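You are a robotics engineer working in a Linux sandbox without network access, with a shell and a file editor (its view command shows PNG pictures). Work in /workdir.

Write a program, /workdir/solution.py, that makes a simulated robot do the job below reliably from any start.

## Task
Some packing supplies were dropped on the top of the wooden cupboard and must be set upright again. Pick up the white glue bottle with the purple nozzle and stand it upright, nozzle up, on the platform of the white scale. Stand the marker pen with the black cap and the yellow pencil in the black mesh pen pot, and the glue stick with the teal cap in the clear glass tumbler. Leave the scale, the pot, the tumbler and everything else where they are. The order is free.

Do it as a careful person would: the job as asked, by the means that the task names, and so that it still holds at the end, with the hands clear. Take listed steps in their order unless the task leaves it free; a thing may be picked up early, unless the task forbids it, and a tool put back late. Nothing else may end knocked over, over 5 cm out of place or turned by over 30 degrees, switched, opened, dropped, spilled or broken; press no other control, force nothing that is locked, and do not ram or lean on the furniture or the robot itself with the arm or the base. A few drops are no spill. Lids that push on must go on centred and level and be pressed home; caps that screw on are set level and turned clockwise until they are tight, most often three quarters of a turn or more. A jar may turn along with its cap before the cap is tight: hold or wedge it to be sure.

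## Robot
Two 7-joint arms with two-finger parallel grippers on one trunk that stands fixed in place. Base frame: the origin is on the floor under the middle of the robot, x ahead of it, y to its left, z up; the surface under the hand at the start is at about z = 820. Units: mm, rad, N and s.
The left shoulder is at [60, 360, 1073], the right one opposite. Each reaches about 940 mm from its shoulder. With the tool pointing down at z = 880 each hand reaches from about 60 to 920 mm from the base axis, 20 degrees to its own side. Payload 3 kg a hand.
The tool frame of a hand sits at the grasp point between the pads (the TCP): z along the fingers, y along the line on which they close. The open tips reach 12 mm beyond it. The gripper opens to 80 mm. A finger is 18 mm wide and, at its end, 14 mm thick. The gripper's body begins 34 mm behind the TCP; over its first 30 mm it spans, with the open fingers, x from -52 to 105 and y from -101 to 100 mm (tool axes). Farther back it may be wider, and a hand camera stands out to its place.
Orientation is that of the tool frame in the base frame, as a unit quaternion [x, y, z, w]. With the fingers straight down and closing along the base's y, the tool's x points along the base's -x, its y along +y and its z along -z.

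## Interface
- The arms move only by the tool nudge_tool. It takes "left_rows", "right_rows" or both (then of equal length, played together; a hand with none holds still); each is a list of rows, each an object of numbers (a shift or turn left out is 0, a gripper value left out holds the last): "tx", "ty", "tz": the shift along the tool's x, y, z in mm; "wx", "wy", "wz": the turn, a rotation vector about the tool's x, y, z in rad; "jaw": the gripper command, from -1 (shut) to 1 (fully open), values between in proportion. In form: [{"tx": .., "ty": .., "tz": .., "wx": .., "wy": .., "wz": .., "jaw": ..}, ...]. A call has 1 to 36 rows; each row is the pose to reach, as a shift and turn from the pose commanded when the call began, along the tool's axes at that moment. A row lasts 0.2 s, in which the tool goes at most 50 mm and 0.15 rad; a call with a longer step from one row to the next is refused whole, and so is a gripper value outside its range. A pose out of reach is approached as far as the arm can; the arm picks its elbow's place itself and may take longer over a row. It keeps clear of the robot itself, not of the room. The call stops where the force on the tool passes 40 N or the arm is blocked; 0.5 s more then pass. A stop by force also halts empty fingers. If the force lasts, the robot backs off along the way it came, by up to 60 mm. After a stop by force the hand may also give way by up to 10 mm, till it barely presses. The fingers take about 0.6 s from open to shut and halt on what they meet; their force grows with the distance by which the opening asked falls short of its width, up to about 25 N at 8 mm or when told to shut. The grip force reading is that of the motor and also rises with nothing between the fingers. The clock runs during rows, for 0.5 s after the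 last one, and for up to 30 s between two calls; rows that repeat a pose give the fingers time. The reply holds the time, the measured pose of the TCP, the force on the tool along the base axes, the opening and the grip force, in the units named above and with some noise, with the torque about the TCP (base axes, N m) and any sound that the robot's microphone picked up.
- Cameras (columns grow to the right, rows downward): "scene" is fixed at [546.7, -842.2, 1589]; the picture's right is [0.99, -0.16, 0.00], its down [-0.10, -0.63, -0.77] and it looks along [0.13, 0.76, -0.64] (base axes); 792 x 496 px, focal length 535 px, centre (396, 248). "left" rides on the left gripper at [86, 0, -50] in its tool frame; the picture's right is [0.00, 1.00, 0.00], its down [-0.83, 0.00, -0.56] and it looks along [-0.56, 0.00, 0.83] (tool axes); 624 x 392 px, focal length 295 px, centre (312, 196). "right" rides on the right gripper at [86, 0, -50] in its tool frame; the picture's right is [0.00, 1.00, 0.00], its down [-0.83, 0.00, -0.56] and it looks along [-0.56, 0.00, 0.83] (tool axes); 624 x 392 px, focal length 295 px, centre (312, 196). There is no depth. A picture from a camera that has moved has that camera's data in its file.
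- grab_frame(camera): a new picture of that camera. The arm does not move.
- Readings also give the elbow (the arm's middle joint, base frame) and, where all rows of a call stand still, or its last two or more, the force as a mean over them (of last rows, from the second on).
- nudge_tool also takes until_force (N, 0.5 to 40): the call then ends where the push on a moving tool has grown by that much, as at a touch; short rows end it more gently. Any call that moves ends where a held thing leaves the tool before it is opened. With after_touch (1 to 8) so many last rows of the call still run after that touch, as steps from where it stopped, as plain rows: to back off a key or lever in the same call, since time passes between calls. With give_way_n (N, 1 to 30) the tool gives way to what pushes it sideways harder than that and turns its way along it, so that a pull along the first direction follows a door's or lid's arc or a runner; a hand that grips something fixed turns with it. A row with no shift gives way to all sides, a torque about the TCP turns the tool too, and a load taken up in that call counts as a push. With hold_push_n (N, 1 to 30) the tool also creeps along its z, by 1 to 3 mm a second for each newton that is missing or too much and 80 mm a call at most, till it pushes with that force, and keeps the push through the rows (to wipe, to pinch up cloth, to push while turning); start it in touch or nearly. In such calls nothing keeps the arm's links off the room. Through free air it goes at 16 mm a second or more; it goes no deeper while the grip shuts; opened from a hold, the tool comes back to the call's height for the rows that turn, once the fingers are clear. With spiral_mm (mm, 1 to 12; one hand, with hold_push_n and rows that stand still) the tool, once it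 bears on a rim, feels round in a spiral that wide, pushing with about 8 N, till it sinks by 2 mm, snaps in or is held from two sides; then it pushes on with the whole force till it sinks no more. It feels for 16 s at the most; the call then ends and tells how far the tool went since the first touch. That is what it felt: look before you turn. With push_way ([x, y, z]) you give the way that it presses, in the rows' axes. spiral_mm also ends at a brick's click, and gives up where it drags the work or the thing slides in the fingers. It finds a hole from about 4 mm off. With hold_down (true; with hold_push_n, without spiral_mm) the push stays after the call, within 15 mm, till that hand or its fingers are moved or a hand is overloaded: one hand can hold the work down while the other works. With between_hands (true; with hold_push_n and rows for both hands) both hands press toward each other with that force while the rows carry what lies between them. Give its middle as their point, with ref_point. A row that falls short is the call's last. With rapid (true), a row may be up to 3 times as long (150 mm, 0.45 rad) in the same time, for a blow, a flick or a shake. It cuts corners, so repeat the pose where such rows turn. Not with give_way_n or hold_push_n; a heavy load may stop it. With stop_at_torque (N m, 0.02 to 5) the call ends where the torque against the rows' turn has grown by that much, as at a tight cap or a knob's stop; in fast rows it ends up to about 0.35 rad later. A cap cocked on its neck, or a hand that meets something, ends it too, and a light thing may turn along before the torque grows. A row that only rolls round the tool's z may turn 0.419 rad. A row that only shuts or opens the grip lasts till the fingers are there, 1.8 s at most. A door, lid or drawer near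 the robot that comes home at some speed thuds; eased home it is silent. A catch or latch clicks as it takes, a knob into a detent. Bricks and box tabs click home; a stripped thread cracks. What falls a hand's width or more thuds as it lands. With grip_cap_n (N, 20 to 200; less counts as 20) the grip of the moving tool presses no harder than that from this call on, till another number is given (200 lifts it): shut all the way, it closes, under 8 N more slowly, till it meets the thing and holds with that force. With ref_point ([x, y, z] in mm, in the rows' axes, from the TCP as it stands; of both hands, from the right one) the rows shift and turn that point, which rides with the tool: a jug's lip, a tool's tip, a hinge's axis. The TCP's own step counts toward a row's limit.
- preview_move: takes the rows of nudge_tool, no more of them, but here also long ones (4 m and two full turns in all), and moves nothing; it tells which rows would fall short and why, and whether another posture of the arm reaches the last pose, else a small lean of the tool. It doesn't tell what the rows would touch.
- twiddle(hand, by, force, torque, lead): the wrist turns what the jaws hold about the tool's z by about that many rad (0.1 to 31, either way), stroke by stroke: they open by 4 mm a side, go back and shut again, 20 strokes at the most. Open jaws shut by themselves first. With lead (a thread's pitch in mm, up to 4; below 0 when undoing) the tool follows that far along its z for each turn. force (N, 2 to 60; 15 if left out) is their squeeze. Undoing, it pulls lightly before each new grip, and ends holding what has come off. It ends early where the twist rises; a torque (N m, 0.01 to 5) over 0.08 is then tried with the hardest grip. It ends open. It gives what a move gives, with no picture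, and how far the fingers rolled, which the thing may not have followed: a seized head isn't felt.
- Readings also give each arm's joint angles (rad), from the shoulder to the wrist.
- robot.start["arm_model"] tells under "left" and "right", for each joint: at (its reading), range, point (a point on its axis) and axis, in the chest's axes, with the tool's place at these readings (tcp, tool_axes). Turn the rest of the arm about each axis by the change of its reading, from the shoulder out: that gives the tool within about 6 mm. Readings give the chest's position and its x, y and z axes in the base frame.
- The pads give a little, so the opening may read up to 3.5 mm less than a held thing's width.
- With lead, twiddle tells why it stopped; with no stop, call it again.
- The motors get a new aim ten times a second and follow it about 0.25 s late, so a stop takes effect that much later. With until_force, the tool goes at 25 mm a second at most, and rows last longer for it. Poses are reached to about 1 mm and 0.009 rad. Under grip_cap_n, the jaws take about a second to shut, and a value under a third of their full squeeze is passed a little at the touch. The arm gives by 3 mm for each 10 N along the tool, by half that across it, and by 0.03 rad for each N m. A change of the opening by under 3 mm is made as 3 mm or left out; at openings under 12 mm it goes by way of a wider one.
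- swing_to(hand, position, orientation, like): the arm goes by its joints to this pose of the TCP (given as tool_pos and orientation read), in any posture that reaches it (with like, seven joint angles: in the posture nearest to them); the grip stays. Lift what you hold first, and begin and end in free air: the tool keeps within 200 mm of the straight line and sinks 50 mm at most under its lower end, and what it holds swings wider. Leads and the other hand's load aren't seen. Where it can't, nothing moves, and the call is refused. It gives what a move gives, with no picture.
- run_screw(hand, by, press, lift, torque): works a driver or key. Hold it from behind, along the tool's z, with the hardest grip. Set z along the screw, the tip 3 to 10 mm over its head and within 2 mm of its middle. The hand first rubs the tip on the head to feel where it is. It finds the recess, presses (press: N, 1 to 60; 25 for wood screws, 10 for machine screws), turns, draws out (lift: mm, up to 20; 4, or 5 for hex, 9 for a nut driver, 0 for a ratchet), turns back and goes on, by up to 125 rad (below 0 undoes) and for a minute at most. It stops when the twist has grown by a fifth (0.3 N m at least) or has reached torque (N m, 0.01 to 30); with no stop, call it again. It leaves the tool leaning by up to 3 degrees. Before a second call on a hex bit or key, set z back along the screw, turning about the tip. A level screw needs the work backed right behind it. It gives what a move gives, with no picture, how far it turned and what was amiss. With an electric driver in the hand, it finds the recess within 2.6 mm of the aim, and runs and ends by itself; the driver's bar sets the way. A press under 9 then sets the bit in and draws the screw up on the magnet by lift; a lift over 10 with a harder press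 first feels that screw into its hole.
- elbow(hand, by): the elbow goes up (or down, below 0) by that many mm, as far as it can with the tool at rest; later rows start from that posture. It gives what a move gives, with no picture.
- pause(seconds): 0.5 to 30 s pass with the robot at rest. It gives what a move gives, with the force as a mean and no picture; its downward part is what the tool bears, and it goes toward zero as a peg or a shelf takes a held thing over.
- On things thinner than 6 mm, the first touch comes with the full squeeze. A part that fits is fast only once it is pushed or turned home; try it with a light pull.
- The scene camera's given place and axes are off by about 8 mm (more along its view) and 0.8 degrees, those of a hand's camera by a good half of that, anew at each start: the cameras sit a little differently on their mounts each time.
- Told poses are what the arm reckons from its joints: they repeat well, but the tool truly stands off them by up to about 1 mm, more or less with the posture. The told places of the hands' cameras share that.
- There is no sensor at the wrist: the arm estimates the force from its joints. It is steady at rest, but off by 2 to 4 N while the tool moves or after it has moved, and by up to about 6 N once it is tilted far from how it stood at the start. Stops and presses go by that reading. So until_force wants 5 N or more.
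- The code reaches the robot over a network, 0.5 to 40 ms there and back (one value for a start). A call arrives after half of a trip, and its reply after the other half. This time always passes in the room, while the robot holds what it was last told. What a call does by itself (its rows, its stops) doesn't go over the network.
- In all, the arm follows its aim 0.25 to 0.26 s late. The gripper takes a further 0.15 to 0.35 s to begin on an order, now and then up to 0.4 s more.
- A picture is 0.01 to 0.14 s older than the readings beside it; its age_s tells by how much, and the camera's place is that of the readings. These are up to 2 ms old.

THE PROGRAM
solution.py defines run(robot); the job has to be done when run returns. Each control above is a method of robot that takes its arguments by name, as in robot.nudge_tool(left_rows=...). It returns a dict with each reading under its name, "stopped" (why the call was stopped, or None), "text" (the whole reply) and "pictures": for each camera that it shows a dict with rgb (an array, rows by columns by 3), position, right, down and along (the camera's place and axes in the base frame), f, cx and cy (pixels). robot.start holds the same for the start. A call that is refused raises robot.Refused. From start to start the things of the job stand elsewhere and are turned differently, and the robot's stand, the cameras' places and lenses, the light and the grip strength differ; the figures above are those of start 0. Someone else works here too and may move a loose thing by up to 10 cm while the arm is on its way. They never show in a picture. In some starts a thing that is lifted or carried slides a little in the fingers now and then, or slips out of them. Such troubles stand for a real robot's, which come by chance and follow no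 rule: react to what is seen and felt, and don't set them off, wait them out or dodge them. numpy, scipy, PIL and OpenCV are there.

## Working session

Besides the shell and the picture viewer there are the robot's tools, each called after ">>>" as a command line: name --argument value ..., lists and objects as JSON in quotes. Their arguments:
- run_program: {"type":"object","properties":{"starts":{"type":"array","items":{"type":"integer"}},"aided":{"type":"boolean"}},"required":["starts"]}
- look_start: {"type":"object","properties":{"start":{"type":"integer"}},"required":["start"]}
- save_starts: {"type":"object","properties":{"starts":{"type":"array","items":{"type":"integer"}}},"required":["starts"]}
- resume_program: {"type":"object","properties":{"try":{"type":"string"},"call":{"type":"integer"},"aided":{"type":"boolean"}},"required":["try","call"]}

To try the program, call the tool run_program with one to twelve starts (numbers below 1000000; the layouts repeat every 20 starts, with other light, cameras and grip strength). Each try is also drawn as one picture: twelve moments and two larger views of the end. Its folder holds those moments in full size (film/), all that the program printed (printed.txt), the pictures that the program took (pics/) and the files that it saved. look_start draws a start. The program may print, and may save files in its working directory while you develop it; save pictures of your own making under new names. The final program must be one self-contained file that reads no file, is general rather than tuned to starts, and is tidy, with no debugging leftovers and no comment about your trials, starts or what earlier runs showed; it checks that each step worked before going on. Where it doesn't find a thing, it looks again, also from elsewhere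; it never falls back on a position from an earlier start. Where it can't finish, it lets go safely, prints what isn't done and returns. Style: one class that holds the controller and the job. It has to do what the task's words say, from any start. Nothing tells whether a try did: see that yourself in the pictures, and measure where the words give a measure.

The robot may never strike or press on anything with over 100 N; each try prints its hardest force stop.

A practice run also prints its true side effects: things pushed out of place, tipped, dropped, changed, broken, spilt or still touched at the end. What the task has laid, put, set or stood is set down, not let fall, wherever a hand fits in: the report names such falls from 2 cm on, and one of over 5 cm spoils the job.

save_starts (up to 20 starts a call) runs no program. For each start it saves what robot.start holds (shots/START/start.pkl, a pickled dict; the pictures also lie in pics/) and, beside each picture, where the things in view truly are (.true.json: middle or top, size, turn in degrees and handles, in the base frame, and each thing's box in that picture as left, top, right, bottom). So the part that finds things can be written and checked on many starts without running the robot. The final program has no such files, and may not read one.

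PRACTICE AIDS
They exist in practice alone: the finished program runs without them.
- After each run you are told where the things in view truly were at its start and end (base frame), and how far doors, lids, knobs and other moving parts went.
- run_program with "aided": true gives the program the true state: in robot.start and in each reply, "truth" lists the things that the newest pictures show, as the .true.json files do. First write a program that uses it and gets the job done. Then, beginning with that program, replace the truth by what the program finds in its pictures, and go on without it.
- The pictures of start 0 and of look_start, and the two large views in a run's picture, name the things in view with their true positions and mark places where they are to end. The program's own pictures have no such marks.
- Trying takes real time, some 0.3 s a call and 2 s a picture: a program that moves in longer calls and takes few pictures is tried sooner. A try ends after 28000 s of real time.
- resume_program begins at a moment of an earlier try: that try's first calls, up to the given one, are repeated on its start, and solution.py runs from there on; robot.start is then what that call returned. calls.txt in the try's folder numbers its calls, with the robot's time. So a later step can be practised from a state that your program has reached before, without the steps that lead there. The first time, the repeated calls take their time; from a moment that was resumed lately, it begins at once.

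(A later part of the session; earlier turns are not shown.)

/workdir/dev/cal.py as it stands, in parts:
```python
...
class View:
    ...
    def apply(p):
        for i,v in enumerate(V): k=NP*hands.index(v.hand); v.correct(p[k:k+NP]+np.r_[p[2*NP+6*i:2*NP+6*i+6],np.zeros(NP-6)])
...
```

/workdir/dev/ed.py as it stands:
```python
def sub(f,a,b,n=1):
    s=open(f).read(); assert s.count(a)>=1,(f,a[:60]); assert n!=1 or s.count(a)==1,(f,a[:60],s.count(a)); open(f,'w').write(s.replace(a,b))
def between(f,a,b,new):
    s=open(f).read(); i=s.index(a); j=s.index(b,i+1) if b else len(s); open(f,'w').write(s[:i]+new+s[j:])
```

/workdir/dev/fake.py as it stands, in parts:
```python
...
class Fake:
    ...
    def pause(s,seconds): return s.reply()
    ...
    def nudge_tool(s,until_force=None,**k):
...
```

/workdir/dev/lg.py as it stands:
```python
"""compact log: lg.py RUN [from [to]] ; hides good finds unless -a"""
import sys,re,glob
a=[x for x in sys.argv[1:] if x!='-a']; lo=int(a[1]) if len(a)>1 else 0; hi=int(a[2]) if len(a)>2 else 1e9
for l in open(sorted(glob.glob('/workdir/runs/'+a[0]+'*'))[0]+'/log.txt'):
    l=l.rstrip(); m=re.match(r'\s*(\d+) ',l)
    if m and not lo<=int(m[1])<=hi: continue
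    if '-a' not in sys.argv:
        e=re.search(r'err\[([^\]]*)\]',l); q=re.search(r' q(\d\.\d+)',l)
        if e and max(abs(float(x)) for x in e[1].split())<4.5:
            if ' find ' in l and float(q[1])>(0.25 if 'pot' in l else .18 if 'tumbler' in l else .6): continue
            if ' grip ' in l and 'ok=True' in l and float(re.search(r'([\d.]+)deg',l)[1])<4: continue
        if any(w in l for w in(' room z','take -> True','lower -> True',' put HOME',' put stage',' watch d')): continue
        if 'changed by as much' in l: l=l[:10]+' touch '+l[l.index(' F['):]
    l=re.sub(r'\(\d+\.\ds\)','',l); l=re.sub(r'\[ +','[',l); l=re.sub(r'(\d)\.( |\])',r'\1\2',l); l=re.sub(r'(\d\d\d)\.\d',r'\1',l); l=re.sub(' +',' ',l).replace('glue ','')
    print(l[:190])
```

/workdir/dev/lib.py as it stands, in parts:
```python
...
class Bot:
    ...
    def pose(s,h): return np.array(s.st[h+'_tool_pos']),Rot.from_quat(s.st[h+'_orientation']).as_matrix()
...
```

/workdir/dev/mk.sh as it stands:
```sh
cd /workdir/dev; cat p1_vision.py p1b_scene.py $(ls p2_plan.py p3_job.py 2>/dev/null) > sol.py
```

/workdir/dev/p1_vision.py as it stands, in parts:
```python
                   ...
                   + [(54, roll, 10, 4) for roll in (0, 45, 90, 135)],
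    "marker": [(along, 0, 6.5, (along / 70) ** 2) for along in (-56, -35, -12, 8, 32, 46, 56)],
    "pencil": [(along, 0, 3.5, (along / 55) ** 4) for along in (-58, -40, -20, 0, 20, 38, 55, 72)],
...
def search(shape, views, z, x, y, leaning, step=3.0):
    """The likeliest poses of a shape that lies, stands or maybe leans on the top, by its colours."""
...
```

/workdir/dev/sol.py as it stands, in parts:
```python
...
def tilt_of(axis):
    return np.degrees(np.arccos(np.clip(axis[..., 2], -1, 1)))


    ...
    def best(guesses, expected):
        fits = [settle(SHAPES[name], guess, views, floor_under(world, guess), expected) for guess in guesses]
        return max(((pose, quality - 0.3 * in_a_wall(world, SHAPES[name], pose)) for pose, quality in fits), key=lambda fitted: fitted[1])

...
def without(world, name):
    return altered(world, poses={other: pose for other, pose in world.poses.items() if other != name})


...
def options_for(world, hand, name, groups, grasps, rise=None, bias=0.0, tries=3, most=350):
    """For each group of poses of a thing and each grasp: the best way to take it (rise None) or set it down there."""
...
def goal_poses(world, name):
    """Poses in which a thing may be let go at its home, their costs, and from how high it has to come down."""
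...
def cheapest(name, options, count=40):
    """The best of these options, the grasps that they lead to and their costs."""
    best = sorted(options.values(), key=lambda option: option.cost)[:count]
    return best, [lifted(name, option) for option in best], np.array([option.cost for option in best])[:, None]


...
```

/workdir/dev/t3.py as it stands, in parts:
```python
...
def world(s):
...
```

```bash
cd /workdir/dev; for s in 43 44 46 47; do echo "== $s"; grep -n -B7 -A6 "BACK OFF" ../runs/012_start$s/log.txt | cut -c1-190; done
```

```text
== 43
8- 41   53s  find marker v17 q0.85 [697.9 511.1 829. ] t90 err[-2.1  0.1 -0. ] tt0 (19.7s)
9- 41   53s  find pencil v17 q0.85 [817.2  88.9 824.2] t90 err[ 0.2 -1.1  0.2] tt1 (21.1s)
10- 41   53s PLAN glue stick c4: l s22 phi30 w24/50 g0.0 [t30 cam^ c2.4] @[900.2 506.3 868.9] -> stage l s22 phi30 w24/50 g0.0 [t30 cam^ c22.4] @[806.  -60.  868.9] (4.1s)
11- 46   90s  find glue stick v[17] q0.87 [900.2 506.4 868.9] t0 err[-1.8 -0.6  0.9] tt0 (0.3s)
12- 50   96s  find glue stick v[18] q1.05 [900.8 506.8 868.9] t0 err[-1.2 -0.2  0.9] tt0 (0.3s)
13- 54  101s    INHAND [-42.3   0.1  71.6] w0.0 g24.1 z869.0
14- 54  104s    stop[nudge_tool] hand): the held thing left the tool; the commanded pose is now the measured one F[-1.3, 0.1, 2.3] z952.2
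15: 54  104s BACK OFF RuntimeError: the glue stick slipped out of the fingers
16- 62  114s  find glue stick v[19, 20] q0.80 [895.9 504.4 868.9] t0 err[-2.1  0.4  0.9] tt0 (0.7s)
17- 62  114s PLAN glue stick c4: l s22 phi30 w24/50 g0.0 [t30 camv c2.3] @[895.9 504.4 868.9] -> stage l s22 phi30 w24/50 g0.0 [t30 camv c22.1] @[806.  -60.  868.9] (2.3s)
18- 66  123s  find glue stick v[21] q0.99 [894.8 503.9 868.9] t0 err[-3.2 -0.1  0.9] tt0 (0.4s)
19- 70  129s  find glue stick v[22] q0.97 [895.  503.9 868.9] t0 err[-3.  -0.1  0.9] tt0 (0.3s)
20- 74  134s    INHAND [ 5.7 -0.8 22.2] w23.9 g29.6 z1004.0
21- 74  140s  take -> True w23.9 F[-1.3, 1.3, 0.9]
--
87-214  390s  find marker v[59, 60] q0.90 [766.3 -61.9 829. ] t90 err[-0.7 -0.9 -1. ] tt1 (1.2s)
88-214  390s PLAN marker c4: r s56 phi65 w17/43 g0.6 [t25 cam^ c3.0] @[766.3 -61.9 829. ] -> HOME r s56 phi65 w17/43 g0.6 [t57 camv c9.1] @[ 863.7 -151.2  891.3] (4.1s)
89-219  404s  find marker v[61] q1.05 [766.5 -63.8 829. ] t90 err[-0.5 -2.8 -1. ] tt1 (0.6s)
90-223  410s  find marker v[62] q0.95 [766.4 -63.4 829. ] t90 err[-0.6 -2.4 -1. ] tt1 (0.6s)
91-226  414s    TRUE marker pen moved [ 1. -2.  0.] to [768.0, -63.0, 830.0] tilt 1
92-227  415s    INHAND [40.8 -0.2 49. ] w0.0 g22.4 z830.0
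93-227  417s    stop[nudge_tool] hand): the held thing left the tool; the commanded pose is now the measured one F[-0.2, -1.3, 0.5] z857.2
94:227  417s BACK OFF RuntimeError: the marker slipped out of the fingers
95-236  430s  find marker v[63, 64] q0.89 [767.3 -65.6 829. ] t90 err[-0.7 -2.6 -1. ] tt1 (1.3s)
96-236  430s PLAN marker c4: r s56 phi65 w17/43 g0.6 [t25 cam^ c3.0] @[767.3 -65.6 829. ] -> HOME r s56 phi65 w17/43 g0.6 [t57 camv c9.3] @[ 863.7 -151.2  891.3] (5.1s)
97-241  443s  find marker v[65] q1.05 [767.5 -65.8 829. ] t90 err[-0.5 -2.8 -1. ] tt1 (0.6s)
98-245  450s  find marker v[66] q0.96 [767.4 -65.7 829. ] t90 err[-0.6 -2.7 -1. ] tt1 (0.5s)
99-249  455s    INHAND [47.4 -1.4 30.4] w19.5 g30.4 z964.0
100-249  461s  take -> True w19.5 F[-0.2, -1.5, -0.6]
== 44
22- 64  125s  lower -> True dz-1.9
23- 69  131s  find glue stick v[23, 24] q0.91 [706.2 179.3 868.9] t0 err[-0.8 -0.7  0.9] tt0 (0.5s)
24- 69  131s PLAN glue stick c4: r s40 phi30 w24/50 g3.0 [t30 camv c3.9] @[706.2 179.3 868.9] -> HOME r s40 phi30 w24/33 g3.0 [t30 camv c15.1] @[ 783.5 -281.2  880.4] (2.6s)
25- 74  142s  find glue stick v[25] q0.95 [705.  177.9 868.9] t0 err[-2.  -2.1  0.9] tt0 (0.4s)
26- 78  148s  find glue stick v[26] q0.94 [705.4 178.1 868.9] t0 err[-1.6 -1.9  0.9] tt0 (0.4s)
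27- 82  153s    INHAND [30.5  1.3 65.9] w0.0 g18.3 z868.0
28- 82  155s    stop[nudge_tool] hand): the held thing left the tool; the commanded pose is now the measured one F[0.9, -2.1, -1.2] z940.3
29: 82  155s BACK OFF RuntimeError: the glue stick slipped out of the fingers
30- 91  166s  find glue stick v[27, 28] q0.77 [707.1 181.2 868.9] t0 err[0.1 0.2 0.9] tt0 (0.6s)
31- 91  166s PLAN glue stick c4: r s40 phi30 w24/50 g3.0 [t30 camv c3.7] @[707.1 181.2 868.9] -> HOME r s40 phi30 w24/33 g3.0 [t30 camv c14.9] @[ 783.5 -281.2  880.4] (2.1s)
32- 97  178s  find glue stick v[29] q0.93 [705.4 179.9 868.9] t0 err[-1.6 -1.1  0.9] tt0 (0.3s)
33-101  185s  find glue stick v[30] q0.93 [705.5 179.9 868.9] t0 err[-1.5 -1.1  0.9] tt0 (0.4s)
34-105  190s    INHAND [15.2 -0.  37.2] w24.0 g23.2 z1004.0
35-105  196s  take -> True w24.0 F[-0.3, -3.0, -2.7]
--
96-231  430s   watch d465 el21 side0.47 (7.0s)
97-234  431s  grip v[63, 64] ok=True q0.62 moved[ 9.  -4.9 -0.6] 7.6deg tilt0 err[ 3.3 -1.   0.1] tt90 w19.5 (0.6s)
98-234  431s  find pen pot v[63] q0.30 [ 936.  -251.2  820.4] t0 err[ 2.  -1.2] tt0 (0.1s)
99-234  431s  put HOME r s57 phi57 w17/43 g0.0 [t49 camv c6.1] @[ 937.3 -252.7  891.4] (0.2s)
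100-236  432s    TRUE pen pot moved [ 2. -1.  0.] to [936.0, -251.0, 869.0] tilt 0
101-236  432s    INHAND [93.9  0.4 99. ] w0.0 g17.8 z888.0
102-236  435s    stop[nudge_tool]  hand): the held thing left the tool; the commanded pose is now the measured one F[-1.6, -1.5, -0.7] z1023.7
103:236  435s BACK OFF RuntimeError: the marker slipped out of the fingers
104-243  448s  find marker v[65, 66] q0.72 [ 948.  -258.4  887.5] t25 err[ 1.   0.6 -0.5] tt65 (1.2s)
105-243  448s PLAN pencil c4: r s55 phi57 w8/34 g1.0 [t33 cam^ c3.8] @[717.6  39.6 824.2] -> HOME r s55 phi57 w8/34 g1.0 [t49 camv c15.8] @[ 929.  -272.2  908.6] (2.2s)
106-247  455s  find pencil v[67] q1.09 [716.7  39.3 824.2] t90 err[-0.3 -0.7  0.2] tt1 (0.6s)
107-251  462s  find pencil v[68] q1.10 [716.   39.3 824.2] t90 err[-1.  -0.7  0.2] tt1 (0.6s)
108-254  468s    stop[nudge_tool]  hand): the force on the tool changed by as much as was asked; the commanded pose now lies on the row's line, as far along as the tool got F[0.0, -2.8, -0.3
109-257  471s    INHAND [40.4 -0.1 40.8] w6.1 g23.2 z958.0
== 46
38-100  185s  find glue stick v[31, 32] q0.84 [ 929.4 -391.3  879.9] t0 err[ 1.4  1.7 -0.1] tt0 (0.5s)
39-100  185s PLAN glue bottle c4: r s0 phi65 w66/80 g2.2 [t25 cam^ c9.1] @[ 705.6 -346.8  840.9] -> HOME r s0 phi65 w66/80 g2.2 [t65 camv c16.4] @[713.5 251.5 925.4] (2.1s)
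40-116  204s PLAN glue bottle c4: r s0 phi65 w66/80 g2.2 [t25 cam^ c9.1] @[ 705.6 -346.8  840.9] -> HOME r s0 phi65 w66/80 g2.2 [t65 camv c16.5] @[713.5 251.5 925.4] (2.8s)
41-120  219s  find glue bottle v[38] q1.02 [ 704.9 -346.5  840.9] t90 err[-0.1  1.5 -0.1] tt90 (0.7s)
42-124  225s  find glue bottle v[39] q0.91 [ 704.9 -346.6  840.9] t90 err[-0.1  1.4 -0.1] tt90 (0.7s)
43-128  231s    INHAND [-35.8   0.3  64.3] w52.1 g0.0 z841.0
44-128  234s    stop[nudge_tool]  hand): the held thing left the tool; the commanded pose is now the measured one F[2.6, -1.4, -2.5] z914.4
45:128  234s BACK OFF RuntimeError: the right hand did not get there: stopped in row 15 (right hand): the held thing left the tool; the commanded pose is now the measured o
46-129  234s    INHAND [-69.3  -0.8 136.9] w0.0 g28.4 z841.0
47-135  242s  find glue bottle v[40, 41] q0.93 [ 705.2 -340.2  840.9] t90 err[ 0.2  0.8 -0.1] tt90 (1.5s)
48-135  242s PLAN glue bottle c4: r s0 phi65 w66/80 g1.2 [t25 camv c10.0] @[ 705.2 -340.2  840.9] -> HOME r s0 phi65 w66/80 g1.2 [t65 cam^ c14.3] @[713.5 251.5 925.4] (3.0s)
49-139  252s  find glue bottle v[42] q0.93 [ 704.8 -339.9  840.9] t90 err[-0.2  1.1 -0.1] tt90 (0.5s)
50-143  259s  find glue bottle v[43] q0.84 [ 704.4 -339.6  840.9] t90 err[-0.6  1.4 -0.1] tt90 (0.8s)
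51-147  264s    INHAND [-1.  -0.8  2.2] w61.9 g35.6 z975.0
--
63-165  296s  find glue bottle v[48, 49] q0.74 [714.  253.  925.4] t0 err[2.  2.  0.4] tt0 (1.7s)
64-165  296s PLAN marker c4: l s46 phi90 w17/43 g0.4 [t0 cam^ c13.2] @[763.2 426.4 828.5] -> stage l s46 phi90 w17/43 g0.4 [t0 cam^ c26.1] @[ 668.  -140.   828.5] (4.5s)
65-182  323s PLAN marker c4: l s46 phi90 w17/43 g0.4 [t0 cam^ c10.3] @[763.2 426.4 828.5] -> stage l s46 phi90 w17/43 g0.4 [t0 cam^ c23.4] @[ 668.  -140.   828.5] (6.2s)
66-187  344s  find marker v[55] q0.97 [762.4 426.1 828.5] t90 err[ 0.4  1.1 -0.5] tt0 (0.5s)
67-191  351s  find marker v[56] q0.96 [762.2 425.6 828.5] t90 err[ 0.2  0.6 -0.5] tt0 (0.5s)
68-195  356s    INHAND [-37.6  -6.3  87.9] w0.0 g27.0 z830.0
69-195  360s    stop[nudge_tool] hand): the held thing left the tool; the commanded pose is now the measured one F[0.4, 0.5, -0.4] z917.8
70:195  360s BACK OFF RuntimeError: the marker slipped out of the fingers
71-203  369s  find marker v[57, 58] q0.83 [755.1 433.3 828.5] t90 err[ 2.1  2.3 -1.5] tt108 (1.0s)
72-203  369s PLAN marker c4: l s32 phi90 w17/43 g0.2 [t0 cam^ c6.3] @[755.1 433.3 828.5] -> stage l s32 phi90 w17/43 g0.2 [t0 cam^ c19.1] @[ 668.  -140.   828.5] (5.7s)
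73-208  382s  find marker v[59] q0.97 [754.6 433.6 828.5] t90 err[ 1.6  2.6 -1.5] tt108 (0.5s)
74-212  389s  find marker v[60] q0.98 [754.7 432.9 828.5] t90 err[ 1.7  1.9 -1.5] tt108 (0.5s)
75-216  394s    INHAND [-34.9   6.8  40.7] w0.0 g27.9 z830.0
76-216  396s    stop[nudge_tool] and): the held thing left the tool; the commanded pose is now the measured one F[0.9, 0.7, -1.5] z870.7
77:216  396s BACK OFF RuntimeError: the marker slipped out of the fingers
78-224  405s  find marker v[61, 62] q0.84 [764.5 433.3 828.5] t90 err[ 1.5  1.3 -1.5] tt72 (1.0s)
79-224  405s PLAN marker c4: l s56 phi105 w17/43 g0.6 [t15 cam^ c12.8] @[764.5 433.3 828.5] -> stage l s56 phi105 w17/43 g0.6 [t15 cam^ c26.4] @[668.   80.  828.5] (4.7s)
80-229  417s  find marker v[63] q1.02 [763.8 433.5 828.5] t90 err[ 0.8  1.5 -1.5] tt72 (0.7s)
81-233  424s  find marker v[64] q0.98 [763.9 432.7 828.5] t90 err[ 0.9  0.7 -1.5] tt72 (0.5s)
82-237  429s    INHAND [-56.5  -1.   -9.6] w16.8 g35.8 z963.0
83-237  436s  take -> True w16.8 F[-0.6, 1.7, -2.0]
== 47
10- 41   53s PLAN glue stick c4: NONE (2.6s)
11- 53   95s   aim left failed [897.7 550.6 869.2]
12- 53   95s PLAN glue stick c4: l s5 phi45 w24/50 g0.0 [t45 cam^ c11.4] @[897.7 550.6 869.2] -> stage l s5 phi45 w24/50 g0.0 [t45 cam^ c33.3] @[696.  180.  869.2] (2.0s)
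13- 59  111s  find glue stick v[21] q1.00 [898.  551.1 869.2] t0 err[1.  1.1 1.2] tt0 (0.3s)
14- 63  117s  find glue stick v[22] q0.89 [898.2 551.2 869.2] t0 err[1.2 1.2 1.2] tt0 (0.3s)
15- 67  123s    INHAND [-49.   -0.4  70.3] w14.3 g0.0 z869.0
16- 67  127s    stop[nudge_tool] hand): the held thing left the tool; the commanded pose is now the measured one F[-1.1, 1.8, -0.5] z953.4
17: 67  127s BACK OFF RuntimeError: the left hand did not get there: stopped in row 20 (left hand): the held thing left the tool; the commanded pose is now the measured one
18- 68  127s    INHAND [-105.7   -0.4  128.1] w0.0 g15.3 z868.0
19- 75  136s  find glue stick v[23, 24] q0.82 [861.6 556.  869.2] t0 err[0.6 1.  1.2] tt0 (0.7s)
20- 75  136s PLAN glue stick c4: l s22 phi30 w24/50 g0.0 [t30 camv c4.5] @[861.6 556.  869.2] -> stage l s22 phi30 w24/50 g0.0 [t30 camv c24.2] @[756.  -60.  869.2] (4.0s)
21- 79  146s  find glue stick v[25] q0.96 [860.5 555.4 869.2] t0 err[-0.5  0.4  1.2] tt0 (0.4s)
22- 83  153s  find glue stick v[26] q0.98 [861.3 555.3 869.2] t0 err[0.3 0.3 1.2] tt0 (0.4s)
23- 87  158s    INHAND [24.3 -0.4 53.4] w23.5 g19.9 z959.0
--
86-220  395s  find marker v[62] q1.02 [670.9 573.6 829.3] t90 err[ 0.9 -0.4  0.3] tt0 (0.7s)
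87-224  401s    INHAND [47.1 -0.2 31.5] w19.4 g19.8 z963.0
88-224  407s  take -> True w19.4 F[0.9, 1.2, -1.8]
89-224  407s  put HOME l s56 phi65 w17/43 g0.6 [t57 camv c6.8] @[ 740.5 -182.   891.7] (0.3s)
90-224  407s   route left 4 (2.7s)
91-228  414s    INHAND [141.6   7.2 116.5] w0.0 g15.8 z890.0
92-228  418s    stop[swing_to]  held thing left the tool; the commanded pose is now the measured one F[-2.1, 3.0, -1.6] z1072.7
93:228  418s BACK OFF RuntimeError: the marker slipped out of the fingers
94-235  428s  find marker v[63, 64] q0.72 [ 757.2 -178.6  889.3] t20 err[-0.8  2.4 -0.7] tt73 (1.2s)
95-235  428s PLAN pencil c4: l s55 phi65 w8/34 g1.0 [t25 cam^ c3.4] @[768.3  91.3 824.5] -> HOME l s55 phi65 w8/34 g1.0 [t57 camv c13.4] @[ 720.2 -184.5  909. ] (6.7s)
96-240  443s  find pencil v[65] q1.07 [768.6  91.4 824.5] t90 err[1.6 1.4 0.5] tt1 (0.6s)
97-244  450s  find pencil v[66] q1.10 [768.3  90.9 824.5] t90 err[1.3 0.9 0.5] tt1 (0.5s)
98-247  457s    stop[nudge_tool] hand): the force on the tool changed by as much as was asked; the commanded pose now lies on the row's line, as far along as the tool got F[0.7, 1.5, 1.1] z8
99-250  459s    INHAND [43.7 -0.1 33.4] w6.1 g20.1 z958.0
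```

```bash
cd /workdir/dev; sed -n 88,103p ../runs/012_start44/log.txt | cut -c1-170; echo; for s in 011_start0 011_start5 011_start8 011_start11 012_start42 012_start43 012_start44 012_start46 012_start47 012_start49; do echo "== $s"; grep -E "INHAND|PLAN|lower|BACK" ../runs/$s/log.txt | awk '/PLAN/{p=$0; n=0; next} /INHAND/{n++; if(n==1){first=$0} else {if(n==2){print substr(p,1,60); print first}; print $0}}' | cut -c1-100; done
```

```text
215  393s  find marker v[59, 60] q0.94 [664.5 -81.7 829. ] t90 err[-0.5 -1.7 -0. ] tt18 (1.0s)
215  393s PLAN marker c4: r s56 phi65 w17/43 g0.6 [t25 cam^ c2.9] @[664.5 -81.7 829. ] -> HOME r s56 phi65 w17/43 g0.6 [t57 camv c10.6] @[ 937.3 -252.7  891.4] (2.3s)
220  403s  find marker v[61] q1.02 [664.2 -81.9 829. ] t90 err[-0.8 -1.9 -0. ] tt18 (0.5s)
224  410s  find marker v[62] q1.01 [663.7 -81.8 829. ] t90 err[-1.3 -1.8 -0. ] tt18 (0.4s)
228  414s    INHAND [48.1 -0.9 29.7] w19.7 g23.2 z965.0
228  421s  take -> True w19.7 F[-1.0, -1.3, -0.5]
228  421s  put HOME r s56 phi65 w17/43 g0.6 [t57 camv c7.6] @[ 937.3 -252.7  891.4] (0.4s)
229  421s    INHAND [44.8 -0.5 36.4] w19.5 g22.5 z1042.0
231  430s   watch d465 el21 side0.47 (7.0s)
234  431s  grip v[63, 64] ok=True q0.62 moved[ 9.  -4.9 -0.6] 7.6deg tilt0 err[ 3.3 -1.   0.1] tt90 w19.5 (0.6s)
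234  431s  find pen pot v[63] q0.30 [ 936.  -251.2  820.4] t0 err[ 2.  -1.2] tt0 (0.1s)
234  431s  put HOME r s57 phi57 w17/43 g0.0 [t49 camv c6.1] @[ 937.3 -252.7  891.4] (0.2s)
236  432s    TRUE pen pot moved [ 2. -1.  0.] to [936.0, -251.0, 869.0] tilt 0
236  432s    INHAND [93.9  0.4 99. ] w0.0 g17.8 z888.0
236  435s    stop[nudge_tool]  hand): the held thing left the tool; the commanded pose is now the measured one F[-1.6, -1.5, -0.7] z1023.7
236  435s BACK OFF RuntimeError: the marker slipped out of the fingers

== 011_start0
116  211s PLAN glue bottle c4: r s54 phi90 w28/54 g4.0 [t0 c
128  239s    INHAND [-39.1  -0.4  39.2] w29.2 g25.1 z938.0
129  245s    INHAND [-17.4   0.4  52.7] w29.2 g25.2 z1034.0
130  247s    INHAND [-8.   0.1 55.8] w29.0 g25.1 z1026.0
139  263s    INHAND [-17.1   0.   56.3] w28.8 g25.4 z1038.0
186  341s PLAN marker c4: l s56 phi77 w17/43 g0.6 [t13 camv 
200  369s    INHAND [-51.8   0.4  18.5] w19.2 g25.5 z965.0
201  376s    INHAND [-50.1   1.4  24.9] w19.2 g25.5 z1132.0
== 011_start5
174  321s PLAN marker c4: r s56 phi65 w17/43 g0.6 [t25 cam^ 
187  345s    INHAND [49.3 -0.5 30.7] w17.0 g37.5 z964.0
188  351s    INHAND [48.5 -0.9 33.7] w17.0 g37.8 z1100.0
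189  353s    INHAND [47.9 -1.3 37.3] w16.7 g38.3 z1010.0
== 011_start8
 86  159s PLAN glue bottle c4: r s-60 phi105 w65/80 g4.8 [t1
 99  190s    INHAND [57.  -1.3 20. ] w63.6 g30.7 z976.0
101  201s    INHAND [55.5 -0.1 22.5] w63.6 g30.6 z908.0
177  331s PLAN marker c4: r s56 phi65 w17/43 g0.6 [t25 cam^ 
191  357s    INHAND [45.4 -0.7 29.5] w17.2 g31.0 z963.0
199  374s    INHAND [68.8  2.2 64.7] w0.0 g24.2 z889.0
== 011_start11
== 012_start42
114  199s PLAN glue bottle c4: r s-50 phi105 w65/80 g4.2 [t1
126  233s    INHAND [47.5 -0.1 21.8] w63.4 g25.8 z972.0
128  244s    INHAND [45.7  0.9 27.5] w63.4 g26.6 z901.0
173  316s PLAN marker c4: l s-12 phi90 w17/43 g0.0 [t0 cam^ 
187  345s    INHAND [-11.7  -1.1   9.3] w15.8 g26.4 z960.0
189  356s    INHAND [-12.5  -1.5  14.8] w15.5 g26.9 z889.0
== 012_start43
182  331s PLAN marker c4: l s32 phi77 w17/43 g0.2 [t13 cam^ 
197  361s    INHAND [28.4 -1.6 12.9] w19.2 g30.2 z965.0
201  376s    INHAND [27.9  1.1 12.8] w19.2 g29.6 z899.0
== 012_start44
215  393s PLAN marker c4: r s56 phi65 w17/43 g0.6 [t25 cam^ 
228  414s    INHAND [48.1 -0.9 29.7] w19.7 g23.2 z965.0
229  421s    INHAND [44.8 -0.5 36.4] w19.5 g22.5 z1042.0
236  432s    INHAND [93.9  0.4 99. ] w0.0 g17.8 z888.0
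== 012_start46
 71  133s PLAN glue stick c4: r s40 phi45 w24/50 g3.0 [t45 c
 84  156s    INHAND [-24.3   0.6  30.5] w23.8 g36.1 z1005.0
 91  170s    INHAND [-24.5   1.3  33.1] w23.8 g36.1 z886.0
116  204s PLAN glue bottle c4: r s0 phi65 w66/80 g2.2 [t25 c
128  231s    INHAND [-35.8   0.3  64.3] w52.1 g0.0 z841.0
129  234s    INHAND [-69.3  -0.8 136.9] w0.0 g28.4 z841.0
== 012_start47
 53   95s PLAN glue stick c4: l s5 phi45 w24/50 g0.0 [t45 ca
 67  123s    INHAND [-49.   -0.4  70.3] w14.3 g0.0 z869.0
 68  127s    INHAND [-105.7   -0.4  128.1] w0.0 g15.3 z868.0
209  370s PLAN marker c4: l s56 phi65 w17/43 g0.6 [t25 cam^ 
224  401s    INHAND [47.1 -0.2 31.5] w19.4 g19.8 z963.0
228  414s    INHAND [141.6   7.2 116.5] w0.0 g15.8 z890.0
== 012_start49
```

```bash
cd /workdir/dev; sed -n 228,238p ../runs/012_start44/calls.txt | cut -c1-200; cat > t15.py <<'EOF'
import sys,numpy as np,sol as M
from t3 import world
from debug import d
np.set_printoptions(precision=0,suppress=True,linewidth=200)
for n in ('marker','glue stick'):
  for k in (1,4,6,3):
    W=M.without(world(k),'glue bottle'); W.caution=4
    poses,bias,rise=M.goal_poses(W,n)
    G=[g for g in M.GRASPS[n] if n!='marker' or M.tilt_of(-g.pose[:3,2])>40]
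    o=M.options_for(W,'right',n,poses[None],G,rise,bias,tries=8); best={}
    for x in M.cheapest(n,o,999)[0]: best.setdefault((round(x.grasp.pose[2,3]),round(M.tilt_of(-x.grasp.pose[:3,2]))),round(x.cost,1))
    print(n,k,{a:float(b) for a,b in sorted(best.items()) if b<25})
EOF
python t15.py
```

```text
228 420.6 s nudge_tool
229 424.0 s swing_to
230 426.6 s swing_to
231 429.6 s swing_to
232 430.6 s pause
233 430.6 s grab_frame
234 430.7 s grab_frame
235 432.5 s nudge_tool
236 434.9 s nudge_tool
237 437.4 s swing_to
238 442.9 s swing_to
marker 1 {(32, 45): 8.2, (32, 57): 8.3, (32, 65): 9.4, (32, 77): 12.7, (32, 90): 24.3, (46, 45): 6.7, (46, 57): 7.0, (46, 65): 7.5, (46, 77): 8.6, (46, 90): 12.1, (56, 45): 5.4, (56, 57): 5.6, (56, 65): 6.0, (56, 77): 6.9, (56, 90): 11.4}
marker 4 {(32, 45): 9.9, (32, 57): 9.8, (32, 65): 10.9, (32, 77): 15.1, (46, 45): 8.0, (46, 57): 8.4, (46, 65): 8.7, (46, 77): 11.9, (46, 90): 17.8, (56, 45): 6.7, (56, 57): 7.0, (56, 65): 7.2, (56, 77): 11.6, (56, 90): 19.3}
marker 6 {(32, 45): 8.4, (32, 57): 8.5, (32, 65): 9.6, (32, 77): 12.9, (32, 90): 24.5, (46, 45): 6.9, (46, 57): 7.2, (46, 65): 7.7, (46, 77): 10.1, (46, 90): 14.9, (56, 45): 5.6, (56, 57): 5.8, (56, 65): 6.2, (56, 77): 9.1, (56, 90): 16.4}
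marker 3 {(32, 45): 8.5, (32, 57): 8.9, (32, 65): 9.9, (32, 77): 13.2, (32, 90): 24.9, (46, 45): 7.0, (46, 57): 7.5, (46, 65): 7.9, (46, 77): 8.7, (46, 90): 12.7, (56, 45): 5.6, (56, 57): 6.1, (56, 65): 6.5, (56, 77): 7.3, (56, 90): 11.6}
glue stick 1 {(33, 15): 12.4, (33, 30): 14.3, (33, 45): 18.2, (40, 15): 11.5, (40, 30): 11.4, (40, 45): 12.1, (40, 57): 14.1, (40, 65): 17.0}
glue stick 4 {(33, 0): 11.6, (33, 15): 12.1, (33, 30): 13.9, (33, 45): 17.8, (40, 0): 11.2, (40, 15): 11.2, (40, 30): 11.1, (40, 45): 11.7, (40, 57): 13.6, (40, 65): 16.4}
glue stick 6 {(40, 45): 13.1, (40, 57): 15.1, (40, 65): 23.0}
glue stick 3 {(33, 45): 19.5, (40, 45): 12.4, (40, 57): 14.9, (40, 65): 19.2}
```

```bash
cd /workdir; cp solution.py dev/stub.py; cat > solution.py <<'EOF'
import numpy as np
from scipy.spatial.transform import Rotation as Rot
np.set_printoptions(precision=1,suppress=True)
def run(robot):
    def show(r,tag):
        t=[t for t in robot.grab_frame(camera='left')['truth'] if t['name']=='marker pen']
        R=Rot.from_quat(r['right_orientation'])
        if t: print(tag,r['t'],R.inv().apply(np.array(t[0]['centre'])-r['right_tool_pos']),r['right_width'],r['right_grip_force'],r['right_tool_pos'],t[0]['centre'],(r['stopped'] or '')[24:70])
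        return R
    for k in range(4):
        r=robot.pause(seconds=0.5 if k==0 else 8); R=show(r,'pause')
    for k in range(8):
        v=R.inv().apply([0,0,-5.])
        r=robot.nudge_tool(right_rows=[dict(tx=v[0]*j,ty=v[1]*j,tz=v[2]*j) for j in (1,2)],until_force=9); show(r,'down')
EOF
```

```text
(no output)
```

>>> resume_program --try "012_start44" --call 235 --aided true

```text
start 44: the program ran to its end; ended at 467 s after 24 calls; force stops 0; side effects: none; picture: runs/013_start44/film.png
truly, at the start (base frame, mm): craft glue bottle middle [709.0, -302.0, 841.0], turned 7.0 degrees; kitchen scale pan top [714.0, 300.0, 838.0], turned -90.0 degrees; glue stick middle [603.0, 483.0, 868.0], turned 117.0 degrees; tumbler middle [784.0, -280.0, 866.0], turned 31.0 degrees; pencil middle [717.0, 40.0, 824.0], turned 0.0 degrees; pen pot middle [934.0, -250.0, 869.0], turned 2.0 degrees; marker pen middle [594.0, 604.0, 829.0], turned 96.0 degrees; kitchen scale tare button middle [610.0, 245.0, 839.0], slid to -0.0 (shut 0.0, open 2.0); dispatch card middle [626.0, -90.0, 821.0], turned -85.0 degrees; kitchen scale middle [696.0, 300.0, 829.0], turned -90.0 degrees; dispatch card middle [616.0, 70.0, 821.0], turned -90.0 degrees
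truly, at the end (base frame, mm): glue stick middle [785.0, -280.0, 880.0], turned 96.0 degrees; tumbler middle [784.0, -280.0, 866.0], turned 31.0 degrees; pencil middle [717.0, 40.0, 824.0], turned 0.0 degrees; pen pot middle [935.0, -251.0, 869.0], turned 2.0 degrees; marker pen middle [948.0, -245.0, 890.0], turned 12.0 degrees; lid middle [876.0, -460.0, 1030.0], turned 0.0 degrees; water bottle middle [876.0, -460.0, 926.0], turned 0.0 degrees; rubber stamp middle [776.0, 100.0, 859.0], turned -90.0 degrees; ink pad middle [826.0, -20.0, 828.0], turned -90.0 degrees; dispatch card middle [616.0, 70.0, 821.0], turned -90.0 degrees; ball of twine middle [719.0, -474.0, 855.0], turned 0.0 degrees; dispatch card middle [621.0, -98.0, 821.0], turned -85.0 degrees; sponge middle [920.0, 270.0, 836.0]; kitchen scale middle [696.0, 300.0, 829.0], turned -90.0 degrees
truly, parts that move: kitchen scale tare button slides from 0 (shut) to 2 (open) mm: -0 at the start, -0 to -0 on the way, -0 at the end; desk fan vanes turns from 0 (shut) to 180 (open) degrees: 0 at the start, 0 to 0 on the way, 0 at the end; desk fan speed dial turns from 0 (shut) to 120 (open) degrees: 0 at the start, 0 to 0 on the way, 0 at the end; top packing cupboard drawer slides from 0 (shut) to 348 (open) mm: 0 at the start, 0 to 0 on the way, 0 at the end; right packing cupboard door turns from 0 (shut) to 108 (open) degrees: 0 at the start, 0 to 0 on the way, 0 at the end; left packing cupboard door turns from 0 (shut) to 108 (open) degrees: 0 at the start, 0 to 0 on the way, 0 at the end
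pause 433.5 [44.7 -0.4 36.8] 19.5 23.1 [935.3, -251.1, 1072.9] [934.0, -251.0, 1015.0] 
pause 442.1 [44.7 -0.4 36.7] 19.5 23.0 [935.3, -251.1, 1072.8] [934.0, -251.0, 1015.0] 
pause 450.6 [44.7 -0.4 36.7] 19.5 22.5 [935.3, -251.1, 1072.8] [934.0, -251.0, 1015.0] 
pause 459.1 [44.7 -0.4 36.7] 19.5 23.1 [935.3, -251.1, 1072.8] [934.0, -251.0, 1015.0] 
down 460.0 [44.6 -0.6 37. ] 19.5 23.2 [935.2, -250.8, 1062.9] [934.0, -251.0, 1005.0] 
down 461.0 [44.8 -0.3 36.7] 19.5 22.9 [935.3, -251.2, 1052.9] [934.0, -251.0, 995.0] 
down 461.9 [44.8 -0.6 36.6] 19.5 23.0 [935.6, -251.0, 1042.8] [934.0, -251.0, 985.0] 
down 463.0 [103.3  12.7  99.3] 0.0 17.6 [934.8, -251.4, 1033.1] [948.0, -245.0, 890.0] hand): the held thing left the tool; the comma
down 463.9 [95.5 12.9 92.8] 0.0 17.9 [934.5, -251.7, 1022.9] [948.0, -245.0, 890.0] 
down 464.9 [88.4 12.8 86.7] 0.0 18.3 [934.6, -251.5, 1013.6] [948.0, -245.0, 890.0] 
down 465.8 [80.7 13.  79.7] 0.0 18.1 [934.7, -251.8, 1003.2] [948.0, -245.0, 890.0] 
down 466.7 [73.1 12.8 73.1] 0.0 17.9 [934.8, -251.8, 993.1] [948.0, -245.0, 890.0]
```

```bash
cd /workdir; cp dev/stub.py solution.py; cd dev; cat > e1.py <<'EOF'
from ed import sub,between
sub('p1_vision.py','''    "marker": [(along, 0, 6.5, (along / 70) ** 2) for along in (-56, -35, -12, 8, 32, 46, 56)],''','''    "marker": [(along, 0, 6.5, (along / 47) ** 6) for along in (-56, -35, -12, 8, 32, 40, 46, 56)],''')
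EOF
python e1.py; sh mk.sh
cat > an.py <<'EOF'
"""anomalies in logs"""
import sys,re,glob
for a in sys.argv[1:]:
  for f in sorted(glob.glob(f'../runs/{a}*/log.txt')):
    print('==',f[8:-8]); plans=[]
    for l in open(f):
        l=l.rstrip(); bad=any(w in l for w in('aim ','NONE','REFUSED','TEXT','False','LET GO','None (','Traceback','posture off','BACK'))
        m=re.search(r' q([\d.-]+) .*err\[([^\]]*)\]',l)
        if m:
            e=max(abs(float(x)) for x in m[2].split()); q=float(m[1]); cup='pen pot' in l or 'tumbler' in l
            lim=.3 if 'pen pot' in l else .24 if 'tumbler' in l else .55 if 'grip' in l or 'scale' in l else .66
            bad|=e>4.5 or q<lim
        if 'TRUE' in l and any(w in l for w in('pot','tumbler','scale ','twine','stamp','water','fan','sponge','tape','pad')): bad=True
        if 'stop[' in l and 'as much as was asked' not in l and 'left the tool' not in l: bad=True
        if 'PLAN' in l and 'NONE' not in l: plans.append(re.sub(r'.*PLAN (glue )?(\w+) c(-?\d+): (\w) s(-?\d+) phi(\d+).*-> (\w).*',r'\2/\4\5,\6\7',l))
        if bad or 'end real' in l: print(l[:165])
    print(' '.join(plans))
EOF
python an.py 012
```

```text
== 012_start42
 87  162s  grip v[27, 28] ok=True q0.51 moved[ 0.3 -0.6  0.1] 1.4deg tilt1 err[ 0.9 -1.   0.8] tt1 w24.8 (0.6s)
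 93  173s  grip v[29, 30] ok=True q0.46 moved[-0.1  0.2 -0.2] 0.3deg tilt0 err[ 0.1 -1.7  0.7] tt2 w24.8 (0.1s)
168  310s  grip v[50, 51] ok=True q0.52 moved[ 0.1 -0.1  0.2] 0.1deg tilt0 err[ 0.7 -0.9 -0.2] tt1 w62.6 (0.6s)
223  415s  find pen pot v[64] q0.29 [ 783.  -211.   820.8] t0 err[1. 0.] tt0 (0.1s)
229  426s  find pen pot v[66] q0.29 [ 783.  -211.   820.8] t0 err[1. 0.] tt0 (0.1s)
260  486s  find pen pot v[74] q0.27 [ 783.  -211.   820.8] t0 err[1. 0.] tt0 (0.1s)
286  527s end real 1260s
stick/l22,15s stick/r33,0H bottle/r-50,105s bottle/r-50,105s bottle/l-10,77H marker/l-12,90s marker/r56,65H pencil/r55,65H
== 012_start43
 54  104s BACK OFF RuntimeError: the glue stick slipped out of the fingers
116  213s  find tumbler v[33] q0.22 [ 958.5 -261.2  820.4] t0 err[-1.5  3.8] tt0 (0.1s)
227  417s BACK OFF RuntimeError: the marker slipped out of the fingers
261  480s  find pen pot v[69] q0.26 [ 859.8 -151.2  820.4] t0 err[-2.2  1.8] tt0 (0.1s)
270  493s  find marker v[71, 72, 73] q0.80 [ 866.4 -146.   893.2] t28 err[-7.6 -6.   3.2] tt70 (1.7s)
285  524s    REFUSED swing_to it found no way there; nothing moved {'hand': 'right', 'position': [878.2192523604363, -127.36860027691489, 1144.3266848239914], 'like'
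324  584s end real 1317s
stick/l22,30s stick/l22,30s stick/r40,45H bottle/r-10,65s bottle/l-10,77H marker/l32,77s marker/r56,65H marker/r56,65H pencil/r55,65H
== 012_start44
 82  155s BACK OFF RuntimeError: the glue stick slipped out of the fingers
236  432s    TRUE pen pot moved [ 2. -1.  0.] to [936.0, -251.0, 869.0] tilt 0
236  435s BACK OFF RuntimeError: the marker slipped out of the fingers
263  487s  find pen pot v[69] q0.23 [ 939.8 -252.5  820.4] t0 err[ 3.8 -1.5] tt0 (0.1s)
269  497s  find pen pot v[71] q0.20 [ 942.2 -253.8  820.4] t0 err[ 6.2 -2.8] tt0 (0.1s)
274  503s  find pencil v[73, 74] q0.98 [ 949.4 -275.1  893.3] t28 err[ 6.4 -4.1 -3.7] tt58 (1.1s)
304  547s end real 1266s
stick/l22,0s stick/r40,30H stick/r40,30H bottle/r-50,105s bottle/l-20,77H marker/l56,77s marker/r56,65H pencil/r55,57H
== 012_start46
 89  168s  grip v[27, 28] ok=True q0.54 moved[1.1 0.1 0.6] 1.5deg tilt2 err[1.2 0.9 0.6] tt1 w23.8 (0.6s)
 89  168s  find tumbler v[27] q0.12 [ 929.2 -391.   819.9] t0 err[1.2 1. ] tt0 (0.1s)
128  234s BACK OFF RuntimeError: the right hand did not get there: stopped in row 15 (right hand): the held thing left the tool; the commanded pose is now the measur
148  270s    REFUSED swing_to it found no way there; nothing moved {'hand': 'right', 'position': [712.2924646724321, 251.287027951337, 995.3563604389418], 'like': [0
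154  281s  grip v[44, 45] ok=True q0.48 moved[ 2.2  0.8 -2.4] 0.7deg tilt0 err[ 2.1  1.4 -1.1] tt0 w61.9 (0.7s)
160  290s  grip v[46, 47] ok=True q0.45 moved[ 0.5  0.2 -3.6] 0.1deg tilt0 err[ 1.9  1.9 -1.6] tt1 w61.9 (0.6s)
160  290s  find scale v[46] q0.60 [698.  256.5 819.9] t0 err[2.  6.5] tt0 (0.2s)
195  360s BACK OFF RuntimeError: the marker slipped out of the fingers
216  396s BACK OFF RuntimeError: the marker slipped out of the fingers
274  499s  find pen pot v[73] q0.27 [ 800.5 -383.5  819.9] t0 err[ 3.5 -1.5] tt0 (0.1s)
303  549s    TRUE ink pad moved [ 0. -3.  0.] to [826.0, -73.0, 828.0] tilt 0
315  573s  find pen pot v[84] q0.18 [ 798.  -379.8  819.9] t0 err[1.  2.2] tt0 (0.1s)
341  612s end real 1391s
stick/l22,15s stick/r40,45H bottle/r0,65H bottle/r0,65H bottle/r0,65H marker/l46,90s marker/l46,90s marker/l32,90s marker/l56,105s marker/r56,65H pencil/r55,65H
== 012_start47
 41   53s PLAN glue stick c4: NONE (2.6s)
 53   95s   aim left failed [897.7 550.6 869.2]
 67  127s BACK OFF RuntimeError: the left hand did not get there: stopped in row 20 (left hand): the held thing left the tool; the commanded pose is now the measured
 93  173s  grip v[27, 28] ok=True q0.23 moved[0. 0. 0.] 0.0deg tilt0 err[-0.4  1.  36.3] tt2 w23.5 (0.6s)
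 95  177s  lower -> False dz35.7
137  238s  grip v[39, 40] ok=True q0.59 moved[ 1.3 -0.3  3.9] 0.1deg tilt0 err[1.2 0.9 4.6] tt1 w23.8 (0.4s)
137  238s  find tumbler v[39] q0.20 [ 936.  -214.2  820.7] t0 err[0.  2.8] tt0 (0.1s)
143  248s  grip v[41, 42] ok=True q0.64 moved[-0.1 -0.1  0.7] 0.4deg tilt1 err[0.6 0.1 4.7] tt0 w23.8 (0.5s)
198  355s  find scale v[56] q0.54 [746.  347.  820.7] t0 err[ 0. -3.] tt0 (0.3s)
204  364s  grip v[57, 58] ok=True q0.54 moved[-0.2 -0.1  0.5] 0.3deg tilt1 err[-0.6  0.2  0.6] tt0 w63.2 (0.8s)
228  418s BACK OFF RuntimeError: the marker slipped out of the fingers
289  528s end real 1247s
stick/l5,45s stick/l22,30s stick/r40,45H bottle/r-30,105s bottle/l-10,77H marker/l56,65H pencil/l55,65H
== 012_start49
 53   96s   route left None (3.3s)
107  205s  find tumbler v[32] q0.21 [ 959.8 -268.8  820.6] t0 err[-1.2  2.2] tt0 (0.1s)
167  319s  find scale v[49] q0.50 [746.  292.5 820.6] t0 err[ 0.  -7.5] tt0 (0.2s)
200  379s  find pen pot v[57] q0.20 [ 757.2 -166.2  820.6] t0 err[-7.8 -2.2] tt0 (0.1s)
206  390s  find pen pot v[59] q0.22 [ 758.5 -168.8  820.6] t0 err[-6.5 -4.8] tt0 (0.1s)
235  446s  find pen pot v[66] q0.22 [ 762.2 -166.2  820.6] t0 err[-2.8 -2.2] tt0 (0.1s)
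241  457s  find pen pot v[68] q0.16 [ 764.8 -166.2  820.6] t0 err[-0.2 -2.2] tt0 (0.1s)
268  499s end real 1190s
stick/l33,30s stick/l33,30s stick/r40,45H bottle/r-20,105s bottle/l-20,77H marker/l56,65H pencil/l38,65H
```

```bash
cd /workdir/dev; python lg.py 012_start47 75 112 -a | cut -c1-220; echo; python lg.py 012_start46 285 312 -a | cut -c1-220
```

```text
 75 136s find stick v[23, 24] q0.82 [861 556 869] t0 err[0.6 1 1.2] tt0 
 75 136s PLAN stick c4: l s22 phi30 w24/50 g0.0 [t30 camv c4.5] @[861 556 869] -> stage l s22 phi30 w24/50 g0.0 [t30 camv c24.2] @[756 -60 869] 
 79 146s find stick v[25] q0.96 [860 555 869] t0 err[-0.5 0.4 1.2] tt0 
 83 153s find stick v[26] q0.98 [861 555 869] t0 err[0.3 0.3 1.2] tt0 
 87 158s INHAND [24.3 -0.4 53.4] w23.5 g19.9 z959
 87 164s take -> True w23.5 F[0.2, 1.7, -2.3]
 87 164s put stage l s22 phi30 w24/50 g0.0 [t30 camv c2.4] @[756 -60 869] 
 90 172s watch d365 el32 side0.73 
 93 173s grip v[27, 28] ok=True q0.23 moved[0 0 0] 0.0deg tilt0 err[-0.4 1 36.3] tt2 w23.5 
 93 173s put stage l s22 phi30 w24/50 g0.0 [t30 camv c2.2] @[756 -60 869] 
 95 177s stop[nudge_tool] hand): the force on the tool changed by as much as was asked; the commanded pose now lies on the row's line, as far along as the tool got F[0.3, 2.3, -1.5] z926
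 95 177s lower -> False dz35.7
 96 178s put stage l s22 phi30 w24/50 g0.0 [t30 camv c2.2] @[756 -60 869] 
 98 181s watch d365 el32 side0.74 
101 182s grip v[29, 30] ok=True q0.69 moved[-0 0.7 -34 ] 1.3deg tilt1 err[-0.6 2.4 1.8] tt2 w23.5 
101 182s put stage l s56 phi31 w24/50 g0.0 [t31 camv c1.5] @[756 -60 869] 
104 189s watch d364 el32 side0.73 
107 190s grip v[31, 32] ok=True q0.82 moved[0.8 -0.9 -2.4] 0.9deg tilt1 err[0.2 2 -0.1] tt0 w23.5 
107 190s put stage l s58 phi30 w24/50 g0.0 [t30 camv c1.5] @[756 -60 869] 
110 198s stop[nudge_tool] hand): the force on the tool changed by as much as was asked; the commanded pose now lies on the row's line, as far along as the tool got F[0.6, 1.5, -0.9] z926

289 523s find marker v[77, 78, 79] q0.83 [798 -389 885] t31 err[2.7 1.8 0.8] tt79 
289 523s PLAN pencil c4: r s55 phi65 w8/34 g1.0 [t25 cam^ c3.1] @[718 -8 823] -> HOME r s55 phi65 w8/34 g1.0 [t57 camv c12.9] @[792 -360 908] 
293 533s find pencil v[80] q1.07 [717 -7.4 823] t90 err[-0.5 1.6 -0.3] tt1 
297 540s find pencil v[81] q1.09 [717 -7.2 823] t90 err[-0.9 1.8 -0.3] tt1 
300 547s stop[nudge_tool] hand): the force on the tool changed by as much as was asked; the commanded pose now lies on the row's line, as far along as the tool got F[2.3, -1.1, 2.0] z834
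303 549s INHAND [45.8 0.9 34.5] w5.9 g36.3 z958
303 549s TRUE ink pad moved [0 -3 0] to [826, -73.0, 828] tilt 0
303 555s take -> True w5.9 F[0.1, -2.2, -1.9]
303 555s put HOME r s55 phi65 w8/34 g1.0 [t57 camv c10.0] @[792 -360 908] 
306 562s watch d475 el33 side0.84 
309 563s grip v[82, 83] ok=True q0.97 moved[2.1 3 1 ] 1.0deg tilt8 err[1.6 1.3 2.1] tt82 w5.9 
309 563s find pen pot v[82] q0.38 [799 -382 819] t0 err[2.2 -0.2] tt0 
309 563s put HOME r s54 phi65 w8/34 g0.0 [t57 camv c9.2] @[792 -360 908] 
312 572s stop[nudge_tool] hand): the force on the tool changed by as much as was asked; the commanded pose now lies on the row's line, as far along as the tool got F[1.2, -1.2, 3.3] z966
```

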